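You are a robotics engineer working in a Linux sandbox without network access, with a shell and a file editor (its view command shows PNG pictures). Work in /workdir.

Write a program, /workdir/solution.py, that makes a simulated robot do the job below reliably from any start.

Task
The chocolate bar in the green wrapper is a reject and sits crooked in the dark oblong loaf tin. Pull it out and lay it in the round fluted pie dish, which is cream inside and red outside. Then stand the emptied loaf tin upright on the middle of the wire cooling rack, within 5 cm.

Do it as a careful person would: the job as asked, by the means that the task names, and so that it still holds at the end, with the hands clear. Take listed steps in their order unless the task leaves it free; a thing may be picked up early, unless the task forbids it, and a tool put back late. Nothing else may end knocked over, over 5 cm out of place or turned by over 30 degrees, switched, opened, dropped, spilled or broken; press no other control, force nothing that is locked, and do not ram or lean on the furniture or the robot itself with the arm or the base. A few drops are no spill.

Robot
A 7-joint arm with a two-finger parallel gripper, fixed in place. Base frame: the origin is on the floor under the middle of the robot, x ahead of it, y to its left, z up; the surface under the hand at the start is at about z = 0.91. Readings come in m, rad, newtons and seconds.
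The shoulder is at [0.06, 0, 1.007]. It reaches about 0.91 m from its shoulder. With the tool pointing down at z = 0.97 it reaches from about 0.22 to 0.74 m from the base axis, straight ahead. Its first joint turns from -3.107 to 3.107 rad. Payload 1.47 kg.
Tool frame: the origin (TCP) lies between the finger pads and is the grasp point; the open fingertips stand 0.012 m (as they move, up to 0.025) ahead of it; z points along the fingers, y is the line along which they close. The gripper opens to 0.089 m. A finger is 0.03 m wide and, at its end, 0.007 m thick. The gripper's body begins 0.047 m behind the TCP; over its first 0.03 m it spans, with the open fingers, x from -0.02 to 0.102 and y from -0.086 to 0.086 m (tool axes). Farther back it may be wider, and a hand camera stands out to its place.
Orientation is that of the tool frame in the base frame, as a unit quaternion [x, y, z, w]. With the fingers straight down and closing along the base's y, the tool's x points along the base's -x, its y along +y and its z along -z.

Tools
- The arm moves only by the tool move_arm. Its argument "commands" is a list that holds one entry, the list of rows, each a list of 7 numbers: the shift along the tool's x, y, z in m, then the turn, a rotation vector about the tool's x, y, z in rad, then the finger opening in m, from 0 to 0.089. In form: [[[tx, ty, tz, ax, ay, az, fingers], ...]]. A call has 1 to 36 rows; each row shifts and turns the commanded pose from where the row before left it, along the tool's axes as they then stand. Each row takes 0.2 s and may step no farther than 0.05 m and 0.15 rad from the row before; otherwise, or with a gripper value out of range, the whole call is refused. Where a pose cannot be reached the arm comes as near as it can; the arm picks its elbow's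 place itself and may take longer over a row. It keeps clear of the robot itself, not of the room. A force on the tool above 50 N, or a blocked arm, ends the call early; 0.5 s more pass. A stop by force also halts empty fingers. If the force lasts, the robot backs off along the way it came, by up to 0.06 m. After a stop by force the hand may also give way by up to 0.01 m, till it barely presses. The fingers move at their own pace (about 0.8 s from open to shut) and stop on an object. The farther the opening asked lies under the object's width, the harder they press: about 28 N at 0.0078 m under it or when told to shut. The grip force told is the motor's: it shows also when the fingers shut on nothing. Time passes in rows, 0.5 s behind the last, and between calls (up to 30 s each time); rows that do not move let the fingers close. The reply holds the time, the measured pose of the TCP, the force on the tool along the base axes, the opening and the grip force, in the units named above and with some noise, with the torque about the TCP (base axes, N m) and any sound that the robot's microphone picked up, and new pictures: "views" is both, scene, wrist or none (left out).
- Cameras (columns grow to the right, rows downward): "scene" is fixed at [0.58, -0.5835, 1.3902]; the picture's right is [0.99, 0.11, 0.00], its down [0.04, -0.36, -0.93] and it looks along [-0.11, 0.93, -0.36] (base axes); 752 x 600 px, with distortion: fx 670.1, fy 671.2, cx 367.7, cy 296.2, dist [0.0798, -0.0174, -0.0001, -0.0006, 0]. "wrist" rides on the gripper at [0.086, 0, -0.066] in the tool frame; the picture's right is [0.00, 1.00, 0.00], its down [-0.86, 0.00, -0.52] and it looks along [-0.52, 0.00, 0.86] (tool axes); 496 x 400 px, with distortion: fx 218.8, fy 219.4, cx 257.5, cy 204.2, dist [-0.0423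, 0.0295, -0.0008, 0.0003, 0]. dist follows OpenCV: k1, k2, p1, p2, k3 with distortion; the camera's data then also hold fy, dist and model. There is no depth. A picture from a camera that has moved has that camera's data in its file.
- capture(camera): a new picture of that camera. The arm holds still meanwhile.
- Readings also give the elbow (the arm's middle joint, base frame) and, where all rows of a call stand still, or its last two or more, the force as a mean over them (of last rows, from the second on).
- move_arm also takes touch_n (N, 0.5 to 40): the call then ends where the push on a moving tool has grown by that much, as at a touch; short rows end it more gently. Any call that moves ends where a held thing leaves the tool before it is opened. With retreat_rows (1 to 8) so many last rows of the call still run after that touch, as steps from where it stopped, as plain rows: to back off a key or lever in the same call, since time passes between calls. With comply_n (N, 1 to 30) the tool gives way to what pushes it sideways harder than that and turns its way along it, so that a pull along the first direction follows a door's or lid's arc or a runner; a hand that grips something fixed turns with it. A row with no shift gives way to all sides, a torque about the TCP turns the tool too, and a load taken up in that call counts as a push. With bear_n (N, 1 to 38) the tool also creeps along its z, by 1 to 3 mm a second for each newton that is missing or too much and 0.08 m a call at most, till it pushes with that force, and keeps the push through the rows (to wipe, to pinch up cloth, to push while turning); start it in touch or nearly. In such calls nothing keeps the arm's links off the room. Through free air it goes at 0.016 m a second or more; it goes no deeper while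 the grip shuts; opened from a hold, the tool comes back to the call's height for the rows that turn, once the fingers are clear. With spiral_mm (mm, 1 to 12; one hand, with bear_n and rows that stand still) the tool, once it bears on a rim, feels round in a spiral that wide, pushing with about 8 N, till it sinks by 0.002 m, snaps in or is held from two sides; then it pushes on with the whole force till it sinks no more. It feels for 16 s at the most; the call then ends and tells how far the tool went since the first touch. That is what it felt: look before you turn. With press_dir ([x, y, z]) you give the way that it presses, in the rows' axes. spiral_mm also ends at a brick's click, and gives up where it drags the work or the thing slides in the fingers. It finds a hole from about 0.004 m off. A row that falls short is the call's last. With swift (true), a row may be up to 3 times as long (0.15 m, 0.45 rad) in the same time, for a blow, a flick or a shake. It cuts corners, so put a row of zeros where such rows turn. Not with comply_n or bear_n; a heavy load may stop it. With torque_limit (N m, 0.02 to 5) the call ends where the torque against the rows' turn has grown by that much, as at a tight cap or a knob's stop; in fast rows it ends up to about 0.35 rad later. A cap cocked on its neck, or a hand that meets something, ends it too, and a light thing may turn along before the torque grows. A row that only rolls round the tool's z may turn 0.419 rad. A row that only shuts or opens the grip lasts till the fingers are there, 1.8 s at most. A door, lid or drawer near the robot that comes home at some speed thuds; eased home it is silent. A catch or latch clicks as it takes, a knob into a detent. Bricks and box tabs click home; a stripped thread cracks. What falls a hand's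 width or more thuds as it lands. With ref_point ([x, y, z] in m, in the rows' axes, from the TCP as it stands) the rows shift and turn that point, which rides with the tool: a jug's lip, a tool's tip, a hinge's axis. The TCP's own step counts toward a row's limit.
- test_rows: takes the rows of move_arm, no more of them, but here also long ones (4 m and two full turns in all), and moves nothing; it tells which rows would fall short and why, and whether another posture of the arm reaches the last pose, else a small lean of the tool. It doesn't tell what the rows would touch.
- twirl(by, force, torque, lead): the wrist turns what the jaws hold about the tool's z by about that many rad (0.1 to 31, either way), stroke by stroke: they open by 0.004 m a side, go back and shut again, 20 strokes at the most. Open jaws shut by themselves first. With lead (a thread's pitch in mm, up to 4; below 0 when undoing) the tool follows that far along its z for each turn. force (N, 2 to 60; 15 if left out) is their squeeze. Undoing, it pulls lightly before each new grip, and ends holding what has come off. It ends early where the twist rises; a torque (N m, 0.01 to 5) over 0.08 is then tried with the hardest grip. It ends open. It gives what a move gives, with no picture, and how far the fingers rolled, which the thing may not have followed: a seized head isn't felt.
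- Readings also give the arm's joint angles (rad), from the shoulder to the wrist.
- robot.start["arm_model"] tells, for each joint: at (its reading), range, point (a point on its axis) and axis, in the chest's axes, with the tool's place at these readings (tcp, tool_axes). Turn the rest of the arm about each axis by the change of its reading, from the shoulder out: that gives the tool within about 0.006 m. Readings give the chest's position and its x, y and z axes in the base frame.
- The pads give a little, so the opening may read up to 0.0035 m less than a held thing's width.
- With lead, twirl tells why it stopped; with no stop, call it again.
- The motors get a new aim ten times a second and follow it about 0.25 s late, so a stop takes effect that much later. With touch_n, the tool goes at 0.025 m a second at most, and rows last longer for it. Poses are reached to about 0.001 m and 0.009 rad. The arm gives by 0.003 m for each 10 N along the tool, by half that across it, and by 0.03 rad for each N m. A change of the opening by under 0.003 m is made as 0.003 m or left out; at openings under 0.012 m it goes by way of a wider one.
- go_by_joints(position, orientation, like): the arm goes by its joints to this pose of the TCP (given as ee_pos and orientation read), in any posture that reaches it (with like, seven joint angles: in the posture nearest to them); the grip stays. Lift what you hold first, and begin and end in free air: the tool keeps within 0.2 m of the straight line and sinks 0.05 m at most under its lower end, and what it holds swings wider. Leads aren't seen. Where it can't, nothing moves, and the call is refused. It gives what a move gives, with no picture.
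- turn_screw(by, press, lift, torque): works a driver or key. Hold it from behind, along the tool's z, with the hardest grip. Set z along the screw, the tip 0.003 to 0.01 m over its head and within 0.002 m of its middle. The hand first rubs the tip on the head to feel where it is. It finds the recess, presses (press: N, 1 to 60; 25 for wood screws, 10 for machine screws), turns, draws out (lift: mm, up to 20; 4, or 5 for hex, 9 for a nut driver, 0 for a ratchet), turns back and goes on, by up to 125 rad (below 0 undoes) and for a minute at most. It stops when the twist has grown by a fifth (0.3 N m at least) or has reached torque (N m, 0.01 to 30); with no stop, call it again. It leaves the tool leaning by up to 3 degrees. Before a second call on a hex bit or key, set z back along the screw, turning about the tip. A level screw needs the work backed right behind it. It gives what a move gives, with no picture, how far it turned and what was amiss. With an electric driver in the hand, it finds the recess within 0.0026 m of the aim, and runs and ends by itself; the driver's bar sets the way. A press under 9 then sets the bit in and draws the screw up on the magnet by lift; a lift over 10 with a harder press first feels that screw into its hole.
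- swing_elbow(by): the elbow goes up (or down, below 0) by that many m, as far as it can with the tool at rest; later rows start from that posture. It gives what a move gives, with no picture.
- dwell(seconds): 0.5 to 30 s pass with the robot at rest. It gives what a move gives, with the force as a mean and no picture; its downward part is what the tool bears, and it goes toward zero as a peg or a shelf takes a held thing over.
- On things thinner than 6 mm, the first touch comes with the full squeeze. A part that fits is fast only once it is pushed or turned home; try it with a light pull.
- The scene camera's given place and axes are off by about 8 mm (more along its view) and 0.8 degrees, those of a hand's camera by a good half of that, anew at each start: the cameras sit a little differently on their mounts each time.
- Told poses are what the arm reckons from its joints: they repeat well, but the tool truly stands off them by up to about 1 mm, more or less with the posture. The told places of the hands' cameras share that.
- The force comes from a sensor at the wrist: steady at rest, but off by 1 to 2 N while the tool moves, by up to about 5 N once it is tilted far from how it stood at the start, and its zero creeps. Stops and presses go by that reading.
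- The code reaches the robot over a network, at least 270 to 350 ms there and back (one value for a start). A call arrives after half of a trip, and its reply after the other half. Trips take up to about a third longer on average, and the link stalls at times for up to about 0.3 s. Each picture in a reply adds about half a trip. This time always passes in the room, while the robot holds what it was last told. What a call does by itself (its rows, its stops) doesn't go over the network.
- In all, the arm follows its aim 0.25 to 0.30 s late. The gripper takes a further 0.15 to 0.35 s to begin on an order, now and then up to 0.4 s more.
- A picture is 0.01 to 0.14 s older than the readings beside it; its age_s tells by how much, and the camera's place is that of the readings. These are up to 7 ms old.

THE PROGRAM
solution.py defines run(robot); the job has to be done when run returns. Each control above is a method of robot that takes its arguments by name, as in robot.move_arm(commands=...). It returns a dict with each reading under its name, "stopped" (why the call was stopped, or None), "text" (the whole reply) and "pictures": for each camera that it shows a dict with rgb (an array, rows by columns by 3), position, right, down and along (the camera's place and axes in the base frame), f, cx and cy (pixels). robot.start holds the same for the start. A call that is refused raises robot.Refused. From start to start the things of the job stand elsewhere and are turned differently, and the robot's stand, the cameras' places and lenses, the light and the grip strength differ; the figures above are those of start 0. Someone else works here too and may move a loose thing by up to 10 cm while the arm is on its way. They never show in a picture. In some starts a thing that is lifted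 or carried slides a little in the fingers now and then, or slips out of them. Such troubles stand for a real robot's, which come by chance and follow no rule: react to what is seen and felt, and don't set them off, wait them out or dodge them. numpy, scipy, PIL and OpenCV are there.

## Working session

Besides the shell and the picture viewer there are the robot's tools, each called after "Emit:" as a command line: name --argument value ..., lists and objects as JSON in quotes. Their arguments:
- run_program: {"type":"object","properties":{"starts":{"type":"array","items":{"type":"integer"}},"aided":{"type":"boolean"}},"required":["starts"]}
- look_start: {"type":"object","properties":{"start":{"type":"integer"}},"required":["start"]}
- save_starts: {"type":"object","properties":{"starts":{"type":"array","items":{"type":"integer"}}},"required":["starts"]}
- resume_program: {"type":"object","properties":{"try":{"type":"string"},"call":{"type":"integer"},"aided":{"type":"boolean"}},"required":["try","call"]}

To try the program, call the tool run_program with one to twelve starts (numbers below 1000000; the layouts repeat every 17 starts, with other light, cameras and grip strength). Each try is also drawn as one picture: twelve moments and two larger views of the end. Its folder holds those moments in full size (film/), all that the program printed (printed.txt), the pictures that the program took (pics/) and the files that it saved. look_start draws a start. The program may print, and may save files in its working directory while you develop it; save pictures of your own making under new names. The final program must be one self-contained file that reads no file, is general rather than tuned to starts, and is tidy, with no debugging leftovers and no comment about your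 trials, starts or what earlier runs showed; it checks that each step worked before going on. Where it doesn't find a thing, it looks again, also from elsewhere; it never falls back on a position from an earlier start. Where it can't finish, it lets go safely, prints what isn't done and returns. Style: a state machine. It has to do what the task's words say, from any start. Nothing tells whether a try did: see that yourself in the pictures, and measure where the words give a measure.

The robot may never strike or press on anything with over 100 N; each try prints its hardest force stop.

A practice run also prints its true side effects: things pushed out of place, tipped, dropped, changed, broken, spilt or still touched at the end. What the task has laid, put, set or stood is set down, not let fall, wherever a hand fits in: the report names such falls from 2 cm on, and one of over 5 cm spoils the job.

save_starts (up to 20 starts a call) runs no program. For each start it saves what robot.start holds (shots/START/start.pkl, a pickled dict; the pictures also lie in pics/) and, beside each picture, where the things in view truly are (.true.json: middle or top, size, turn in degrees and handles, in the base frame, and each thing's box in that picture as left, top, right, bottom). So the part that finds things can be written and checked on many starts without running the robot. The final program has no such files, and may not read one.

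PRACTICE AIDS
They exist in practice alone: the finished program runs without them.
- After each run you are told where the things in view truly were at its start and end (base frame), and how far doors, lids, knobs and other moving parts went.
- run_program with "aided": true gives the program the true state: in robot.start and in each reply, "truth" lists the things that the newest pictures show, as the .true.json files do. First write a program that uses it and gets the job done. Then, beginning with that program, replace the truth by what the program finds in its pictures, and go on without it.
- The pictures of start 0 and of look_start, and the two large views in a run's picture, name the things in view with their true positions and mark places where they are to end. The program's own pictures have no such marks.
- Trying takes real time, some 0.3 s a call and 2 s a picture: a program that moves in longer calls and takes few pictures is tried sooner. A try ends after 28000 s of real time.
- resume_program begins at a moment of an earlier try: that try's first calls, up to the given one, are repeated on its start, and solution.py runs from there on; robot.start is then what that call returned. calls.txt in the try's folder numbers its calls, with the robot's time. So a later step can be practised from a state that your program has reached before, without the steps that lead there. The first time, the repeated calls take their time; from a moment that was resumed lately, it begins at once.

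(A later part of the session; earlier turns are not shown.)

View /tmp/v6.png

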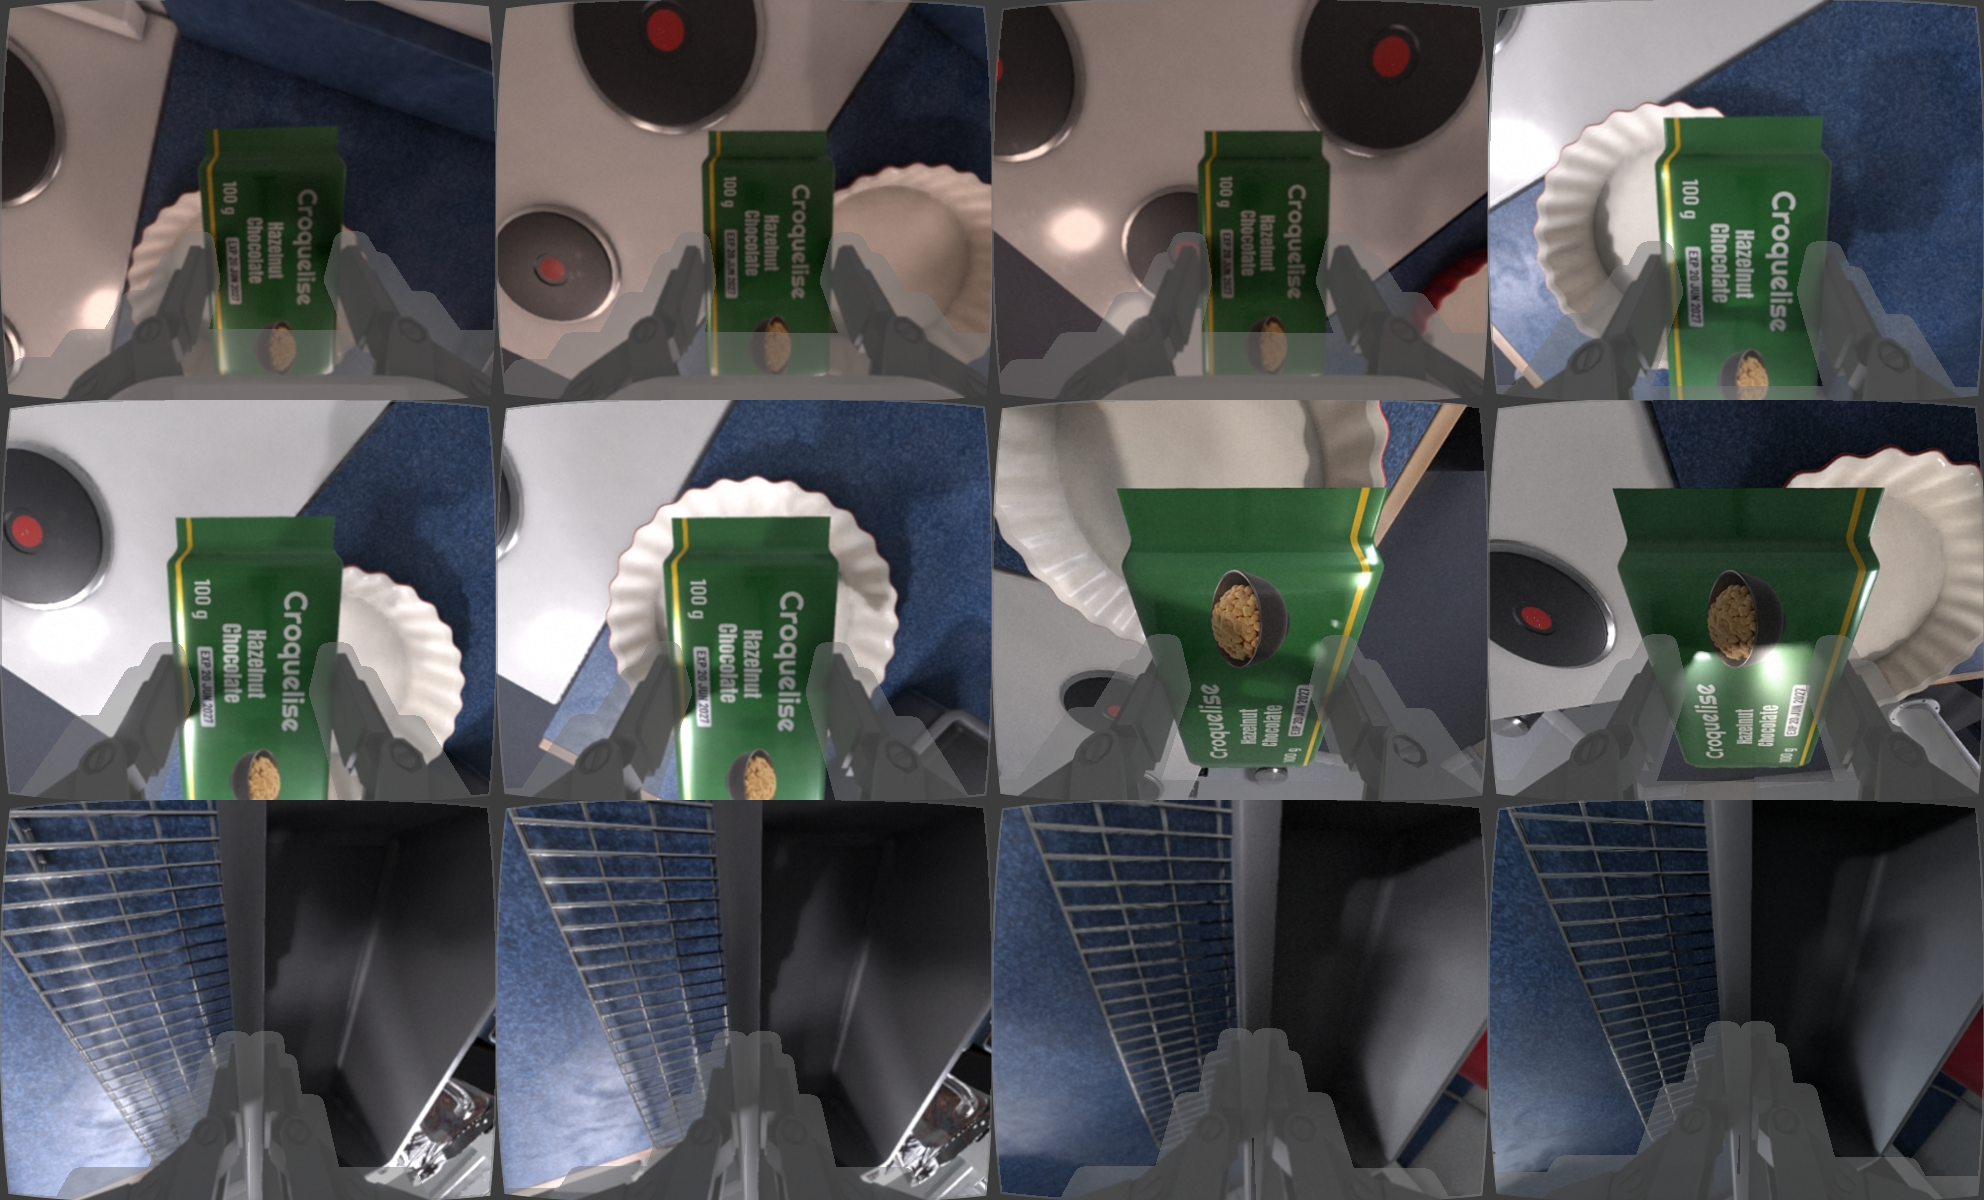

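```bash
cd /workdir && ls -la . src dev && wc -l src/*.py && cat src/10_geometry.py src/20_things.py
```

```text
.:
total 92
drwxr-xr-x  8 agent agent  4096 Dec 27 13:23 .
drwxr-xr-x 22 root  root   4096 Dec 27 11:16 ..
drwxr-xr-x  2 agent agent  4096 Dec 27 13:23 dev
drwxr-xr-x  2 agent agent  4096 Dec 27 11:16 pics
drwxr-xr-x 60 agent agent  4096 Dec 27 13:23 runs
drwxr-xr-x 83 agent agent  4096 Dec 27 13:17 shots
-rw-r--r--  1 agent agent 60608 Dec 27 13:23 solution.py
drwxr-xr-x  2 agent agent  4096 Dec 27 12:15 src
drwxr-xr-x  3 agent agent  4096 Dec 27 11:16 start0

dev:
total 16968
drwxr-xr-x 2 agent agent    4096 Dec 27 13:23 .
drwxr-xr-x 8 agent agent    4096 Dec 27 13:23 ..
-rwxr-xr-x 1 agent agent     131 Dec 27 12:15 build.sh
-rw-r--r-- 1 agent agent    1031 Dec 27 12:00 c1.py
-rw-r--r-- 1 agent agent    1038 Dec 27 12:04 c2.py
-rw-r--r-- 1 agent agent     598 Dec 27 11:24 cams.py
-rw-r--r-- 1 agent agent    5382 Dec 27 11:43 collect.py
-rw-r--r-- 1 agent agent     862 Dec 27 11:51 data.py
-rw-r--r-- 1 agent agent    6399 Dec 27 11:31 explore1.py
-rw-r--r-- 1 agent agent     607 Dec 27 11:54 feat.py
-rw-r--r-- 1 agent agent    1143 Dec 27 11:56 lib.py
-rw-r--r-- 1 agent agent    1246 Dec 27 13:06 lib2.py
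-rw-r--r-- 1 agent agent     656 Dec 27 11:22 lst.py
-rw-r--r-- 1 agent agent 2759933 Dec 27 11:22 m_scene0.png
-rw-r--r-- 1 agent agent 2833797 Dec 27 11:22 m_scene1.png
-rw-r--r-- 1 agent agent 2687681 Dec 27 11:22 m_scene2.png
-rw-r--r-- 1 agent agent 2693378 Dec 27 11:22 m_scene3.png
-rw-r--r-- 1 agent agent 5111782 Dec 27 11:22 m_wrist.png
-rw-r--r-- 1 agent agent     665 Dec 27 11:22 mont.py
-rw-r--r-- 1 agent agent    1499 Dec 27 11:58 mounts.pkl
-rw-r--r-- 1 agent agent    2167 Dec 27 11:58 shapefit.py
-rw-r--r-- 1 agent agent    2105 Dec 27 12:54 shim.py
-rw-r--r-- 1 agent agent     865 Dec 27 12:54 stress.py
-rw-r--r-- 1 agent agent    1348 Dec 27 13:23 stress2.py
-rw-r--r-- 1 agent agent    1158 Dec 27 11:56 t1.py
-rw-r--r-- 1 agent agent     185 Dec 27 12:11 t2.py
-rw-r--r-- 1 agent agent     953 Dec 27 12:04 t3.py
-rw-r--r-- 1 agent agent     996 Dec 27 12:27 t4.py
-rw-r--r-- 1 agent agent     951 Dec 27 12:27 t5.py
-rw-r--r-- 1 agent agent     561 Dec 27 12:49 test_sag.py
-rw-r--r-- 1 agent agent     591 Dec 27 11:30 tile.py
-rw-r--r-- 1 agent agent     325 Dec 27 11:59 v1.py
-rw-r--r-- 1 agent agent 1160340 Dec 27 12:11 z.png

src:
total 80
drwxr-xr-x 2 agent agent  4096 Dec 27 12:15 .
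drwxr-xr-x 8 agent agent  4096 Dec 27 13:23 ..
-rw-r--r-- 1 agent agent  3502 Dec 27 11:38 10_geometry.py
-rw-r--r-- 1 agent agent  1815 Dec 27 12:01 20_things.py
-rw-r--r-- 1 agent agent  8498 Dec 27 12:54 30_arm.py
-rw-r--r-- 1 agent agent 17756 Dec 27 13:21 40_sight.py
-rw-r--r-- 1 agent agent  5759 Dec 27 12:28 50_plans.py
-rw-r--r-- 1 agent agent  5478 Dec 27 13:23 60_eyes.py
-rw-r--r-- 1 agent agent 14347 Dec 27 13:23 70_job.py
  118 src/10_geometry.py
   39 src/20_things.py
  198 src/30_arm.py
  365 src/40_sight.py
  113 src/50_plans.py
  131 src/60_eyes.py
  307 src/70_job.py
 1271 total
"""Move the rejected chocolate bar from the loaf tin to the pie dish, then stand the tin on the rack.

Things are found by fitting their known shapes to the camera pictures. A state machine does the
job; every state checks its result and goes back to looking when the world isn't as expected.
Poses are 4 x 4 matrices in the base frame, lengths in m, angles in rad.
"""
import enum
import itertools
from collections import Counter, namedtuple

import cv2
import numpy as np
from scipy.optimize import least_squares
from scipy.spatial.transform import Rotation

# ---------------------------------------------------------------------------------------------
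# Geometry
# ---------------------------------------------------------------------------------------------

UP = np.array([0.0, 0.0, 1.0])


def shift(x=0.0, y=0.0, z=0.0):
    pose = np.eye(4)
    pose[:3, 3] = x, y, z
    return pose


def turn(x=0.0, y=0.0, z=0.0):
    """The pure rotation with this rotation vector."""
    pose = np.eye(4)
    pose[:3, :3] = cv2.Rodrigues(np.array([x, y, z], float))[0]
    return pose


def standing(x, y, z, yaw):
    return shift(x, y, z) @ turn(z=yaw)


def nudged(pose, step):
    """The pose shifted by step[:3] and turned by step[3:], both in its own axes."""
    return pose @ shift(*step[:3]) @ turn(*step[3:])


def inverse(pose):
    return np.linalg.inv(pose)


def place(pose):
    return pose[:3, 3]


def carry(pose, points):
    return points @ pose[:3, :3].T + place(pose)


def difference(a, b):
    """The step that nudges pose a onto pose b."""
    step = inverse(a) @ b
    return np.r_[place(step), Rotation.from_matrix(step[:3, :3]).as_rotvec()]


def apart(a, b):
    """Horizontal distance between two poses."""
    return float(np.hypot(*(place(a) - place(b))[:2]))


def wrap(angle):
    return (angle + np.pi) % (2 * np.pi) - np.pi


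def tilt(pose):
    return float(np.arccos(np.clip(pose[2, 2], -1, 1)))


def lean_and_heading(pose):
    """Split an orientation into a turn about the vertical and a level rotation vector after it."""
    axis = np.cross(UP, pose[:3, 2])
    lean = axis * tilt(pose) / max(np.linalg.norm(axis), 1e-9)
    level = turn(*-lean) @ pose
    return lean, np.arctan2(level[1, 0], level[0, 0])


def heading(pose):
    return lean_and_heading(pose)[1]


def ring(length, width, radius, z, per_corner=5):
    """Corners of a level rounded rectangle."""
    points = []
    for quarter, (sx, sy) in enumerate([(1, 1), (-1, 1), (-1, -1), (1, -1)]):
        for angle in (quarter + np.linspace(0, 1, per_corner)) * np.pi / 2:
            points.append([sx * (length / 2 - radius) + radius * np.cos(angle),
                           sy * (width / 2 - radius) + radius * np.sin(angle), z])
    return np.array(points)


def circle(radius, z, count=40):
    angles = np.linspace(0, 2 * np.pi, count, endpoint=False)
    return np.c_[radius * np.cos(angles), radius * np.sin(angles), np.full(count, z)]


def resampled(loop, spacing):
    """Evenly spaced points along a closed polygon."""
    loop = np.vstack([loop, loop[:1]])
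    run = np.r_[0, np.cumsum(np.linalg.norm(np.diff(loop, axis=0), axis=1))]
    at = np.linspace(0, run[-1], max(int(run[-1] / spacing), 8), endpoint=False)
    return np.stack([np.interp(at, run, column) for column in loop.T], axis=1)


def skin(loops, spacing=0.006):
    return np.vstack([resampled(loop, spacing) for loop in loops])


def corners(low, high):
    return np.array(list(itertools.product(*zip(low, high))))


# ---------------------------------------------------------------------------------------------
# The things of the job. The bar's origin is its middle, the others' the middle of their foot;
# x runs along the length.
# ---------------------------------------------------------------------------------------------

COUNTER_Z = 0.91

BAR_LENGTH, BAR_WIDTH, BAR_THICKNESS = 0.165, 0.076, 0.013
BAR_BODY_LENGTH = 0.138
BAR_HULL = np.vstack([ring(BAR_BODY_LENGTH, BAR_WIDTH - inset, 0.002, side * z, 2)
                      for inset, z in [(0.0, 0.004), (0.005, BAR_THICKNESS / 2)] for side in (-1, 1)]
                     + [ring(BAR_LENGTH, BAR_WIDTH - 0.003, 0.0005, 0.0, 2)])

TIN_LENGTH, TIN_WIDTH, TIN_HEIGHT = 0.25, 0.13, 0.07
TIN_FLANGE, TIN_TAPER = 0.009, 0.011


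def tin_wall(z):
    inset = 2 * (TIN_FLANGE + TIN_TAPER * (1 - z / TIN_HEIGHT))
    return ring(TIN_LENGTH - inset, TIN_WIDTH - inset, 0.008, z)


TIN_RIM = ring(TIN_LENGTH, TIN_WIDTH, 0.017, TIN_HEIGHT - 0.001)
TIN_HULL = np.vstack([TIN_RIM, tin_wall(0.002)])
TIN_SKIN = skin([TIN_RIM] + [tin_wall(z) for z in np.linspace(0, TIN_HEIGHT, 11)])

DISH_RADIUS, DISH_HEIGHT = 0.127, 0.046
DISH_FLOOR_RADIUS, DISH_FLOOR = 0.105, 0.007
DISH_RIM = circle(DISH_RADIUS, DISH_HEIGHT)
DISH_SKIN = skin([circle(r, DISH_FLOOR) for r in np.arange(0.005, DISH_FLOOR_RADIUS, 0.01)]
                 + [circle(r, z) for r, z in np.linspace([DISH_FLOOR_RADIUS, DISH_FLOOR],
                                                         [DISH_RADIUS, DISH_HEIGHT], 6)])

RACK_LENGTH, RACK_WIDTH, RACK_HEIGHT = 0.40, 0.26, 0.018
WIRE_PITCH = 0.0135
RACK_RIM = ring(RACK_LENGTH, RACK_WIDTH, 0.012, RACK_HEIGHT)
RACK_SKIN = skin([ring(RACK_LENGTH - inset, RACK_WIDTH - inset, 0.002, RACK_HEIGHT)
                  for inset in np.arange(0, RACK_WIDTH, 0.024)], 0.012)
```

```bash
cd /workdir && cat src/30_arm.py src/40_sight.py
```

```text
# ---------------------------------------------------------------------------------------------
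# The arm and its hand
# ---------------------------------------------------------------------------------------------

DOWN = turn(x=np.pi)
SHOULDER = np.array([0.06, 0.0, 1.007])
UPPER_ARM, FOREARM = 0.298, 0.351
UPPER_CRANK, FOREARM_CRANK = 0.178, 0.222    # between each link's line and its roll axis
WRIST_BACK, WRIST_ASIDE = 0.247, 0.076      # from the TCP to the wrist joint
WRIST_NEAREST, WRIST_FARTHEST = 0.24, 0.638  # from the shoulder
EASY_ROLL = 2.5                              # beyond this the last joint nears its limit
OPEN, SHUT = 0.089, 0.0
FINGER_WIDTH = 0.03
CAMERA_PLACE = np.array([0.0865, 0.0, -0.067])
MAX_ROWS = 36
FREE_AIR_Z = 1.12                            # from here up the empty hand clears the things of the job


def fingertip(opening):
    """How far the fingertips stand ahead of the TCP; they swing on links."""
    return -0.030 + np.sqrt(0.055 ** 2 - (opening / 2 - 0.009) ** 2)


def finger_boxes(opening):
    tip, face, half = fingertip(opening), opening / 2, FINGER_WIDTH / 2
    boxes = []
    for thickness, front, back in [(0.007, 0.0, 0.015), (0.012, 0.015, 0.036),
                                   (0.020, 0.036, 0.059), (0.042, 0.059, 0.10)]:
        boxes.append(([-half, face, tip - back], [half, face + thickness, tip - front]))
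        boxes.append(([-half, -face - thickness, tip - back], [half, -face, tip - front]))
    return boxes


PALM_BOX = ([-0.02, -0.05, -0.07], [0.04, 0.05, -0.047])
BODY_BOXES = [PALM_BOX, ([-0.04, -0.055, -0.16], [0.04, 0.055, -0.06]),
              ([0.04, -0.018, -0.11], [0.102, 0.018, -0.047]),
              ([-0.07, -0.025, -0.14], [-0.04, 0.025, -0.08])]


def clearance(tool, boxes, obstacles):
    """The least distance from these boxes of the hand to the counter and the obstacle points."""
    points = carry(inverse(tool), obstacles)
    points = points[np.linalg.norm(points, axis=1) < 0.2]
    least = np.inf
    for low, high in boxes:
        least = min(least, carry(tool, corners(low, high))[:, 2].min() - COUNTER_Z)
        if len(points):
            outside = np.maximum(np.maximum(low - points, points - high), 0)
            least = min(least, np.sqrt((outside ** 2).sum(axis=1).min()))
    return least


def azimuth(point):
    return np.arctan2(point[1] - SHOULDER[1], point[0] - SHOULDER[0])


def roll(tool):
    """About the last joint's angle at this pose: 0 with the camera on the side away from the robot."""
    return wrap(azimuth(place(tool) - WRIST_BACK * tool[:3, 2]) - heading(tool @ DOWN))


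def wrist_joint(tool):
    along = tool[:3, 2]
    flange = place(tool) - WRIST_BACK * along
    inward = SHOULDER + 0.25 * UP - flange
    inward -= along * (inward @ along)
    return flange + WRIST_ASIDE * inward / max(np.linalg.norm(inward), 1e-9)


def spare_reach(tool):
    """How far the wrist is from the ends of its range at this pose; below 0 it is out of reach."""
    distance = np.linalg.norm(wrist_joint(tool) - SHOULDER)
    return min(WRIST_FARTHEST - distance, distance - WRIST_NEAREST)


def opposite_angle(side, first, second):
    """The angle that faces `side` in a triangle."""
    return np.arccos(np.clip((first ** 2 + second ** 2 - side ** 2) / (2 * first * second), -1, 1))


def posture(tool):
    """About the joint angles at this pose with the elbow up; the sixth is the wrist's bend."""
    reach = wrist_joint(tool) - SHOULDER
    distance, bearing = np.linalg.norm(reach), np.arctan2(reach[1], reach[0])
    upper_slope = np.arcsin(reach[2] / distance) + opposite_angle(FOREARM, UPPER_ARM, distance)
    elbow = np.pi - opposite_angle(distance, UPPER_ARM, FOREARM) + FOREARM_CRANK
    forearm = (turn(z=bearing) @ turn(y=elbow - upper_slope))[:3, 0]
    bend = np.arccos(np.clip(forearm @ tool[:3, 2], -1, 1))
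    return [bearing, np.pi / 2 - UPPER_CRANK - upper_slope, 0.0, elbow + UPPER_CRANK, 0.0, bend, roll(tool)]


def strain(tool, reserve=0.03):
    """A cost for poses near the arm's limits or with a straight wrist, infinite out of reach."""
    spare = spare_reach(tool)
    if spare < 0:
        return np.inf
    return (20 * max(reserve - spare, 0) + 6 * max(abs(roll(tool)) - EASY_ROLL, 0)
            + 8 * max(0.5 - posture(tool)[5], 0))


class Arm:
    """Moves the tool between poses and keeps the newest readings."""

    def __init__(self, robot):
        self.robot = robot
        self.reply = robot.start
        self.opening = OPEN

    @property
    def tool(self):
        pose = shift(*self.reply["ee_pos"])
        pose[:3, :3] = Rotation.from_quat(self.reply["orientation"]).as_matrix()
        return pose

    @property
    def width(self):
        return self.reply["grip_width"]

    @property
    def roll(self):
        """The tool's roll, counted on the side on which the last joint is wound."""
        joint = self.reply["joint angles"][6]
        return joint + wrap(roll(self.tool) - joint)

    def send(self, steps, **options):
        rows = [[*map(float, step), self.opening] for step in steps]
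        self.reply = self.robot.move_arm(commands=[rows], **options)
        return not self.reply["stopped"]

    def set_opening(self, opening):
        self.opening = float(np.clip(opening, SHUT, OPEN))
        self.send(np.zeros((3, 6)))

    def way_to(self, goal, grip):
        """A function from 0..1 to the tool's poses on the way to the goal.

        The frame in which the tool has the pose `grip` goes straight and leans evenly. It turns
        the way round that keeps the last joint within its range.
        """
        start = self.tool
        first, last = start @ inverse(grip), goal @ inverse(grip)
        (lean0, heading0), (lean1, heading1) = lean_and_heading(first), lean_and_heading(last)
        swing = wrap(azimuth(place(goal)) - azimuth(place(start))) - (roll(goal) - self.roll)
        swing += wrap(heading1 - heading0 - swing)

        def at(part):
            return (shift(*(place(first) + part * (place(last) - place(first))))
                    @ turn(*(lean0 + part * (lean1 - lean0))) @ turn(z=heading0 + part * swing) @ grip)
        return at

    def go(self, goal, speed=0.2, spin=0.65, grip=DOWN, **feel):
        """Move to the goal; True if the tool got there. `feel` holds move_arm's force options."""
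        way = self.way_to(goal, grip)
        probes = [way(part) for part in np.linspace(0, 1, 13)]
        steps = np.array([difference(a, b) for a, b in zip(probes, probes[1:])])
        seconds = 12 * max(np.linalg.norm(steps[:, :3], axis=1).max() / speed,
                           np.linalg.norm(steps[:, 3:], axis=1).max() / spin)
        count = int(seconds / 0.2) + 1
        ramp = [] if feel else [1 / 3, 2 / 3]
        calls = int(np.ceil(count / (MAX_ROWS - 5)))
        pace = np.cumsum([0] + ramp + [1] * int(np.ceil(count / calls)) + ramp[::-1] + [0])
        for call in range(calls):
            poses = [way((call + part) / calls) for part in pace / pace[-1]]
            if not self.send([difference(a, b) for a, b in zip(poses, poses[1:])], **feel):
                return False
        return self.is_at(goal)

    def is_at(self, goal):
        miss = difference(self.tool, goal)
        return np.linalg.norm(miss[:3]) < 0.008 and np.linalg.norm(miss[3:]) < 0.05

    def rise(self, height):
        """Go straight up until the TCP is at least this high."""
        gain = height - place(self.tool)[2]
        if gain > 0.002:
            self.go(shift(z=gain) @ self.tool)

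    def travel(self, goal):
        """Take the empty hand to the goal through the free air, keeping the elbow up."""
        self.rise(FREE_AIR_Z)
        above = shift(z=max(FREE_AIR_Z - place(goal)[2], 0)) @ goal
        try:
            self.reply = self.robot.go_by_joints(position=place(above).tolist(),
                                                 orientation=Rotation.from_matrix(above[:3, :3]).as_quat().tolist(),
                                                 like=[float(angle) for angle in posture(above)])
        except self.robot.Refused:
            self.go(above)
        return self.is_at(goal) or self.go(goal)

    def wrench(self):
        """The force and the torque on the resting tool, as two rows."""
        self.reply = self.robot.dwell(seconds=0.8)
        return np.array([self.reply["ft_force"], self.reply["moment"]])

    def picture(self, camera):
        return self.robot.capture(camera=camera)["pictures"][camera]


# ---------------------------------------------------------------------------------------------
# Seeing
# ---------------------------------------------------------------------------------------------

MOUNT_ERROR = np.array([0.005, 0.005, 0.008, 0.009, 0.009, 0.009])
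UPRIGHT = np.array([1.0, 1.0, 0.0, 0.0, 0.0, 1.0])      # how freely a fit may shift and turn a thing
LEVEL = np.array([1.0, 1.0, 1.0, 0.0, 0.0, 1.0])
LOOSE = np.array([1.0, 1.0, 1.0, 1.0, 1.0, 1.0])
IN_HAND = np.array([0.01, 0.0, 0.005, 0.0, 0.3, 0.0])
MAP_RANGE, MAP_CELL = 1.1, 0.005
MAP_AXIS = np.arange(-MAP_RANGE, MAP_RANGE + MAP_CELL / 2, MAP_CELL)


def disc(diameter):
    diameter = int(diameter) | 1
    return cv2.getStructuringElement(cv2.MORPH_ELLIPSE, (diameter, diameter))


def sample(image, pixels):
    """The image's values at these pixels (an array of x, y pairs); 0 outside it."""
    pixels = np.clip(pixels, -1e4, 1e4).astype(np.float32)
    grid = pixels.reshape(len(pixels), -1, 2)
    return cv2.remap(image.astype(np.float32), grid, None, cv2.INTER_LINEAR).reshape(pixels.shape[:-1])


def sides(polygon):
    """Outward normals and offsets of the sides of a convex polygon from cv2.convexHull."""
    edges = np.roll(polygon, -1, axis=0) - polygon
    normals = np.c_[edges[:, 1], -edges[:, 0]] / np.maximum(np.hypot(*edges.T), 1e-9)[:, None]
    return normals, (normals * polygon).sum(axis=1)


def beyond(polygon, pixels):
    """How far each pixel lies outside the convex polygon; below 0 inside."""
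    normals, offsets = sides(polygon)
    return (pixels @ normals.T - offsets).max(axis=1)


def balanced(red, green, blue):
    """Logarithmic colour channels without the cast, judged by dull areas much less blue than the counter."""
    blueness, redness = blue - red, red - green
    dull = ((blueness > -0.4) & (blueness < max(np.percentile(blueness, 97), 0.4) - 0.3)
            & (np.abs(redness) < 0.25) & (green > 2.9) & (green < 4.7))
    grey = cv2.erode(dull.astype(np.uint8), disc(9)) > 0
    if not grey.any():
        return red, green, blue
    return red - np.median(redness[grey]), green, blue - np.median((blue - green)[grey])


class View:
    """An undistorted picture with its colour measures and its camera's pose.

    `mount` is the correction of the camera's told pose, shared by all views of that camera.
    """

    def __init__(self, picture, mount):
        self.mount = mount
        self.told = shift(*picture["position"])
        self.told[:3, :3] = np.c_[picture["right"], picture["down"], picture["along"]]
        self.focal = np.array([picture["f"], picture.get("fy", picture["f"])])
        self.centre = np.array([picture["cx"], picture["cy"]])
        lens = np.array([[self.focal[0], 0, self.centre[0]], [0, self.focal[1], self.centre[1]], [0, 0, 1]])
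        rgb = np.asarray(picture["rgb"], np.float32)
        grid, _ = cv2.initUndistortRectifyMap(lens, np.asarray(picture.get("dist", np.zeros(5)), float), None,
                                              lens, rgb.shape[1::-1], cv2.CV_32FC2)
        self.free = np.all((grid > 2) & (grid < np.array(rgb.shape[1::-1]) - 3), axis=2)
        rgb = cv2.remap(cv2.GaussianBlur(rgb, (0, 0), 0.6), grid, None, cv2.INTER_LINEAR,
                        borderMode=cv2.BORDER_REPLICATE)
        red, green, blue = balanced(*np.moveaxis(np.log(rgb + 8), 2, 0))
        self.light = green
        self.blueness = blue - red
        self.redness = red - green
        self.greenness = np.minimum(green - blue, green - red + 0.35)

    @property
    def pose(self):
        return nudged(self.told, self.mount)

    def project(self, points):
        local = carry(inverse(self.pose), points)
        return local[:, :2] / np.maximum(local[:, 2:], 0.01) * self.focal + self.centre

    def ray(self, pixel):
        direction = self.pose[:3, :3] @ np.r_[(pixel - self.centre) / self.focal, 1]
        return direction / np.linalg.norm(direction)

    def outline(self, points):
        pixels = self.project(points)
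        return pixels[cv2.convexHull(pixels.astype(np.float32), returnPoints=False)[:, 0]]

    def silhouette(self, points, margin=0):
        """A mask of the points' convex hull, grown (or shrunk) by a margin in pixels."""
        mask = np.zeros(self.free.shape, np.uint8)
        cv2.fillConvexPoly(mask, np.round(self.outline(points)).astype(np.int32), 1)
        return (cv2.dilate if margin > 0 else cv2.erode)(mask, disc(2 * abs(margin))) > 0

    def hide(self, points, margin):
        self.free &= ~self.silhouette(points, margin)

    def hide_hand(self, tool, opening):
        for low, high in finger_boxes(opening) + [PALM_BOX]:
            self.hide(carry(tool, corners(low, high)), 10)

    def share(self, mask, *shapes):
        """How much the mask covers of the visible area that lies within all of these shapes."""
        inside = np.all([self.free] + [self.silhouette(points, -6) for points in shapes], axis=0)
        return (mask & inside).sum() / max(inside.sum(), 1)

    def counter_mask(self):
        return cv2.blur(self.blueness, (3, 3)) > 0.24

    def colour_mask(self):
        """What is too blue, red or brown to be the tin."""
        return np.abs(cv2.blur(self.blueness, (3, 3))) > 0.24

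    def counter_light(self):
        counter = self.counter_mask() & self.free
        return np.percentile(self.light[counter if counter.sum() > 500 else self.free], 60)

    def bar_mask(self):
        """The green wrapper: the largest cluster of green that lies at working height within reach."""
        greenish = (self.greenness > 0.25) & self.free
        green = cv2.morphologyEx((greenish & (self.redness < -0.3)).astype(np.uint8), cv2.MORPH_OPEN, disc(3))
        count, labels = cv2.connectedComponents(cv2.dilate(green, disc(25)))
        clusters = [(labels == label) & (green > 0) for label in range(1, count)]
        for cluster in sorted(clusters, key=np.sum, reverse=True):
            spot = self.spot(np.argwhere(cluster).mean(axis=0)[::-1], COUNTER_Z + 0.04)
            if cluster.sum() >= 60 and spot is not None and np.hypot(*spot[:2]) < MAP_RANGE:
                _, parts = cv2.connectedComponents(greenish.astype(np.uint8))
                near = cv2.dilate(cluster.astype(np.uint8), disc(15)) > 0
                return np.isin(parts, np.unique(parts[cluster])) & near
        return None

    def spot(self, pixel, z):
        """Where the pixel's ray meets this level, or None."""
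        origin, direction = place(self.pose), self.ray(pixel)
        return origin + direction * (z - origin[2]) / direction[2] if direction[2] < -0.05 else None

    def from_above(self, image, z):
        """The image laid on this level: a map with rows along y and columns along x, 0 where unseen."""
        x, y = np.meshgrid(MAP_AXIS, MAP_AXIS)
        points = np.c_[x.ravel(), y.ravel(), np.full(x.size, z)]
        ahead = carry(inverse(self.pose), points)[:, 2] > 0.02
        pixels = np.where(ahead[:, None], self.project(points), -10)
        return sample(image * self.free, pixels.reshape(*x.shape, 2))


# Coarse search: evidence for a thing is laid on the level of its rim, and its footprint is slid over it.

def wire_evidence(view):
    """Toward +1 among thin grey lines on the blue counter, toward -1 on the bare counter, 0 elsewhere."""
    pitch = WIRE_PITCH * view.focal[0] / max(place(view.pose)[2] - COUNTER_Z - RACK_HEIGHT, 0.1)
    ground = cv2.morphologyEx(view.blueness, cv2.MORPH_CLOSE, disc(max(5, 0.7 * pitch)))
    blue = (cv2.erode(ground, disc(3)) > 0.15) & view.free
    window = (int(1.3 * pitch) | 1,) * 2
    density = cv2.blur((ground - view.blueness) * blue, window) / np.maximum(cv2.blur(1.0 * blue, window), 0.3)
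    return blue * np.clip(density / (0.008 * min(pitch, 7) / 1.4) - 1, -0.7, 0.7) / 0.7


def footprint(rim, yaw, inset, outset):
    """A filter that averages over the part of the plane between these distances outside the turned rim."""
    half = int((np.hypot(*rim[:, :2].T).max() + outset) / MAP_CELL) + 2
    axis = np.arange(-half, half + 1) * MAP_CELL
    distance = beyond(carry(turn(z=yaw), rim)[:, :2], np.stack(np.meshgrid(axis, axis), axis=-1).reshape(-1, 2))
    weights = np.clip(np.minimum(distance - inset, outset - distance) / MAP_CELL + 0.5, 0, 1)
    return (weights / weights.sum()).reshape(len(axis), -1).astype(np.float32)


def search(kind, views, near=None, ruled_out=()):
    """(score, rough pose) where the views speak best for a thing of this kind; with `near`, around that pose."""
    foot = COUNTER_Z if near is None else place(near)[2]
    inner, outer = np.clip(sum(np.array([view.from_above(image, foot + kind.rim[0, 2]) for image in kind.evidence(view)])
                               for view in views), -1, 1)
    x, y = np.meshgrid(MAP_AXIS, MAP_AXIS)
    penalty = np.where(np.abs(np.hypot(x - SHOULDER[0], y) - 0.55) < 0.35, 0.0, np.inf)
    for pose in ruled_out:
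        penalty[np.hypot(x - pose[0, 3], y - pose[1, 3]) < 0.08] = np.inf
    if near is not None:
        distance = np.hypot(x - near[0, 3], y - near[1, 3])
        penalty += np.where(distance < 0.2, 0.1 * distance, np.inf)

    def best_at(yaw):
        score = (cv2.filter2D(inner, -1, footprint(kind.rim, yaw, -1.0, 0.0), borderType=cv2.BORDER_CONSTANT)
                 + cv2.filter2D(outer, -1, footprint(kind.rim, yaw, 0.0, 0.025), borderType=cv2.BORDER_CONSTANT)
                 ) / 2 - penalty
        cell = np.unravel_index(np.argmax(score), score.shape)
        return float(score[cell]), x[cell], y[cell], yaw

    yaws = [0.0]
    if kind.oblong:
        yaws = max(map(best_at, np.radians(np.arange(0, 180, 9))))[3] + np.radians([-4, -2, 0, 2, 4])
    score, best_x, best_y, yaw = max(map(best_at, yaws))
    return score, standing(best_x, best_y, foot, yaw)


def tin_evidence(view):
    """The tin is dark grey, perhaps with the bar in it; the counter around it is blue even through the rack."""
    blue = np.clip((cv2.GaussianBlur(view.blueness, (0, 0), 2) - 0.11) / 0.07, -1, 1)
    unlike = (blue < 0) & ((view.light > view.counter_light() + 0.8) | (view.redness > 0.1) | (view.blueness < -0.15))
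    return np.where(view.greenness > 0.25, 1.0, np.where(unlike, -0.5, -blue)), np.where(unlike, 0.2, blue)


def dish_evidence(view):
    """The dish is pale, perhaps with the bar in it, and has red or the blue counter around it."""
    pale = (view.light > view.counter_light() + 0.3) & (view.blueness < 0.1) & (view.redness < 0.2)
    green, ground = view.greenness > 0.25, view.counter_mask() | (view.redness > 0.5)
    return np.where(green, 0.5, np.where(pale, 1.0, -1.0)), np.where(ground, 1.0, np.where(pale, -1.0, 0.2))


def rack_evidence(view):
    wires = wire_evidence(view)
    return wires, -wires


# `evidence(view)` gives two images: how well each pixel suits the thing's inside, and its surroundings.
Kind = namedtuple("Kind", "name rim oblong evidence least_score distance")
TIN = Kind("loaf tin", TIN_RIM, True, tin_evidence, 0.35, 0.30)
DISH = Kind("pie dish", DISH_RIM, False, dish_evidence, 0.25, 0.35)
RACK = Kind("cooling rack", RACK_RIM, True, rack_evidence, 0.2, 0.40)


# Fine fits: a shape's outline is drawn onto edges in the pictures.

Fit = namedtuple("Fit", "pose support points")


def edges_near(view, outline, outside, reach, contrast):
    """(edge pixels, number of places searched): where the `outside` image rises across the outline."""
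    normals, offsets = sides(outline)
    pixels = resampled(outline, 3.0)
    pixels = pixels[sample(view.free, pixels) > 0.99]
    if not len(pixels):
        return pixels, 0
    normals = normals[(pixels @ normals.T - offsets).argmax(axis=1)]
    steps = np.arange(-reach - 3, reach + 3.1, 0.5)
    lines = pixels[:, None] + steps[:, None] * normals[:, None]
    tangents = normals[:, None, ::-1] * [-1, 1]
    profile = sum(sample(outside, lines + aside * tangents) for aside in (-1, 0, 1)) / 3
    seen = sample(view.free, lines) > 0.99
    rise = cv2.GaussianBlur(profile, (9, 1), 1.5)
    rise = np.where(seen[:, 6:] & seen[:, :-6], rise[:, 6:] - rise[:, :-6], 0)
    steps = steps[3:-3]
    peak = np.argmax((rise * (1 - 0.4 * np.abs(steps) / reach))[:, 1:-1], axis=1) + 1
    before, top, after = (rise[np.arange(len(peak)), peak + k] for k in (-1, 0, 1))
    fine = np.clip(0.5 * (after - before) / np.maximum(2 * top - before - after, 1e-6), -1, 1)
    found = pixels + (steps[peak] + 0.5 * fine)[:, None] * normals
    return found[top > contrast], len(pixels)


def softened(misses, scale):
    """Residuals whose squares give a Cauchy loss."""
    return scale * np.sign(misses) * np.sqrt(np.log1p((misses / scale) ** 2))


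def settle(shape, pose, freedom, views, pixels, scale, mount=None):
    """(pose, cost) that lays the shape's outline on each view's pixels.

    With `mount`, that camera correction is fitted too and is changed in place.
    """
    free = np.flatnonzero(freedom)

    def posed(values):
        step = np.zeros(6)
        step[free] = values[:len(free)]
        if mount is not None:
            mount[:] = values[len(free):]
        return nudged(pose, step)

    def residuals(values):
        points = carry(posed(values), shape)
        parts = [softened(beyond(view.outline(points), found), scale) for view, found in zip(views, pixels)]
        parts.append(values[:len(free)] / freedom[free])
        if mount is not None:
            parts.append(2 * mount / MOUNT_ERROR)
        return np.concatenate(parts)

    def slopes(values):
        base = residuals(values)
        return np.stack([(residuals(values + 2e-5 * unit) - base) / 2e-5 for unit in np.eye(len(values))], axis=1)

    first = np.r_[np.zeros(len(free)), [] if mount is None else mount]
    result = least_squares(residuals, first, slopes, x_scale="jac", max_nfev=30, ftol=1e-4)
    return posed(result.x), result.cost


def fit_edges(shape, pose, freedom, views, outside, contrast, mount=None, reaches=(12, 6, 3, 3)):
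    """Fit the shape to the edges where `outside(view)` rises; support is the share of outline that agrees."""
    for reach in reaches:
        searches = [edges_near(view, view.outline(carry(pose, shape)), outside(view), reach, contrast) for view in views]
        pixels = [found for found, _ in searches]
        if sum(map(len, pixels)) < 15:
            return Fit(pose, 0.0, 0)
        pose, _ = settle(shape, pose, freedom, views, pixels, reach / 3, mount)
    agreeing = [int((np.abs(beyond(view.outline(carry(pose, shape)), found)) < 1.5 + 0.3 / distance_to(view, pose)).sum())
                for view, found in zip(views, pixels)]
    support = min(count / max(searched, 1) for count, (_, searched) in zip(agreeing, searches))
    return Fit(pose, support, sum(agreeing))


def distance_to(view, pose):
    return np.linalg.norm(place(view.pose) - place(pose))


def fit_tin(pose, views, freedom=UPRIGHT, mount=None):
    def colour(view):
        return cv2.morphologyEx(np.clip(np.abs(view.blueness), 0, 0.45), cv2.MORPH_CLOSE, disc(5))
    return fit_edges(TIN_HULL, pose, freedom, views, colour, 0.07, mount)


def fit_dish(pose, views):
    return fit_edges(DISH_RIM, pose, UPRIGHT * [1, 1, 1, 1, 1, 0], views, lambda view: -view.light, 0.25)


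def bar_boundary(view):
    """Pixels along the wrapper's convex outline, without those where something of ours cuts it off."""
    mask = view.bar_mask()
    if mask is None:
        return None
    hull = cv2.convexHull(np.argwhere(mask)[:, ::-1].astype(np.float32))[:, 0].astype(float)
    pixels = resampled(hull, max(cv2.arcLength(hull.astype(np.float32), True) / 120, 1.0))
    pixels = pixels[sample(cv2.erode(view.free.astype(np.uint8), disc(7)), pixels) > 0.99]
    touching = sample(cv2.dilate(mask.astype(np.uint8), disc(9)), pixels) > 0.5 if len(pixels) else []
    return pixels[touching] if np.sum(touching) >= 20 else None


def fit_bar(views, guesses, freedom=LOOSE):
    """The best fit of the bar to the wrapper's outline in all views, begun from each guess."""
    pixels = [bar_boundary(view) for view in views]
    if any(found is None for found in pixels):
        return None
    tries = [settle(BAR_HULL, guess, freedom, views, pixels, 6.0) for guess in guesses]
    tries = [settle(BAR_HULL, pose, freedom, views, pixels, 1.5) for pose, _ in sorted(tries, key=lambda t: t[1])[:4]]
    pose, _ = min(tries, key=lambda attempt: attempt[1])
    agreeing = [np.abs(beyond(view.outline(carry(pose, BAR_HULL)), found)) < 1.0 + 0.35 / distance_to(view, pose)
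                for view, found in zip(views, pixels)]
    if pose[2, 2] < 0:
        pose = pose @ DOWN
    return Fit(pose, min(np.mean(part) for part in agreeing), sum(map(np.sum, agreeing)))


def fit_resting_bar(views, guesses):
    """Like fit_bar, but a bar that is low and about level is taken to lie flat, and not under the counter."""
    fit = fit_bar(views, guesses)
    if fit is not None and lies_low(fit.pose) and tilt(fit.pose) < 0.2:
        flat = fit_bar(views, [standing(*place(fit.pose), heading(fit.pose))], LEVEL)
        if flat.support > fit.support - 0.1:
            flat.pose[2, 3] = max(flat.pose[2, 3], COUNTER_Z + BAR_THICKNESS / 2)
            return flat
    return fit


def lies_low(bar):
    return place(bar)[2] < COUNTER_Z + 0.03


def spot_bar(view):
    """The bar's rough place as a pose, or None."""
    mask = view.bar_mask()
    return None if mask is None else shift(*view.spot(np.argwhere(mask).mean(axis=0)[::-1], COUNTER_Z + 0.04))


def bar_guesses(spot):
    """Ways in which the bar may lie at this spot: flat, leaning or on its edge."""
    return [spot @ turn(z=yaw) @ turn(y=slope) @ turn(x=bank) for yaw in np.radians([0, 45, 90, 135])
            for slope, bank in [(0, 0), (0.6, 0), (-0.6, 0), (0, 0.9), (0, -0.9)]]
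```

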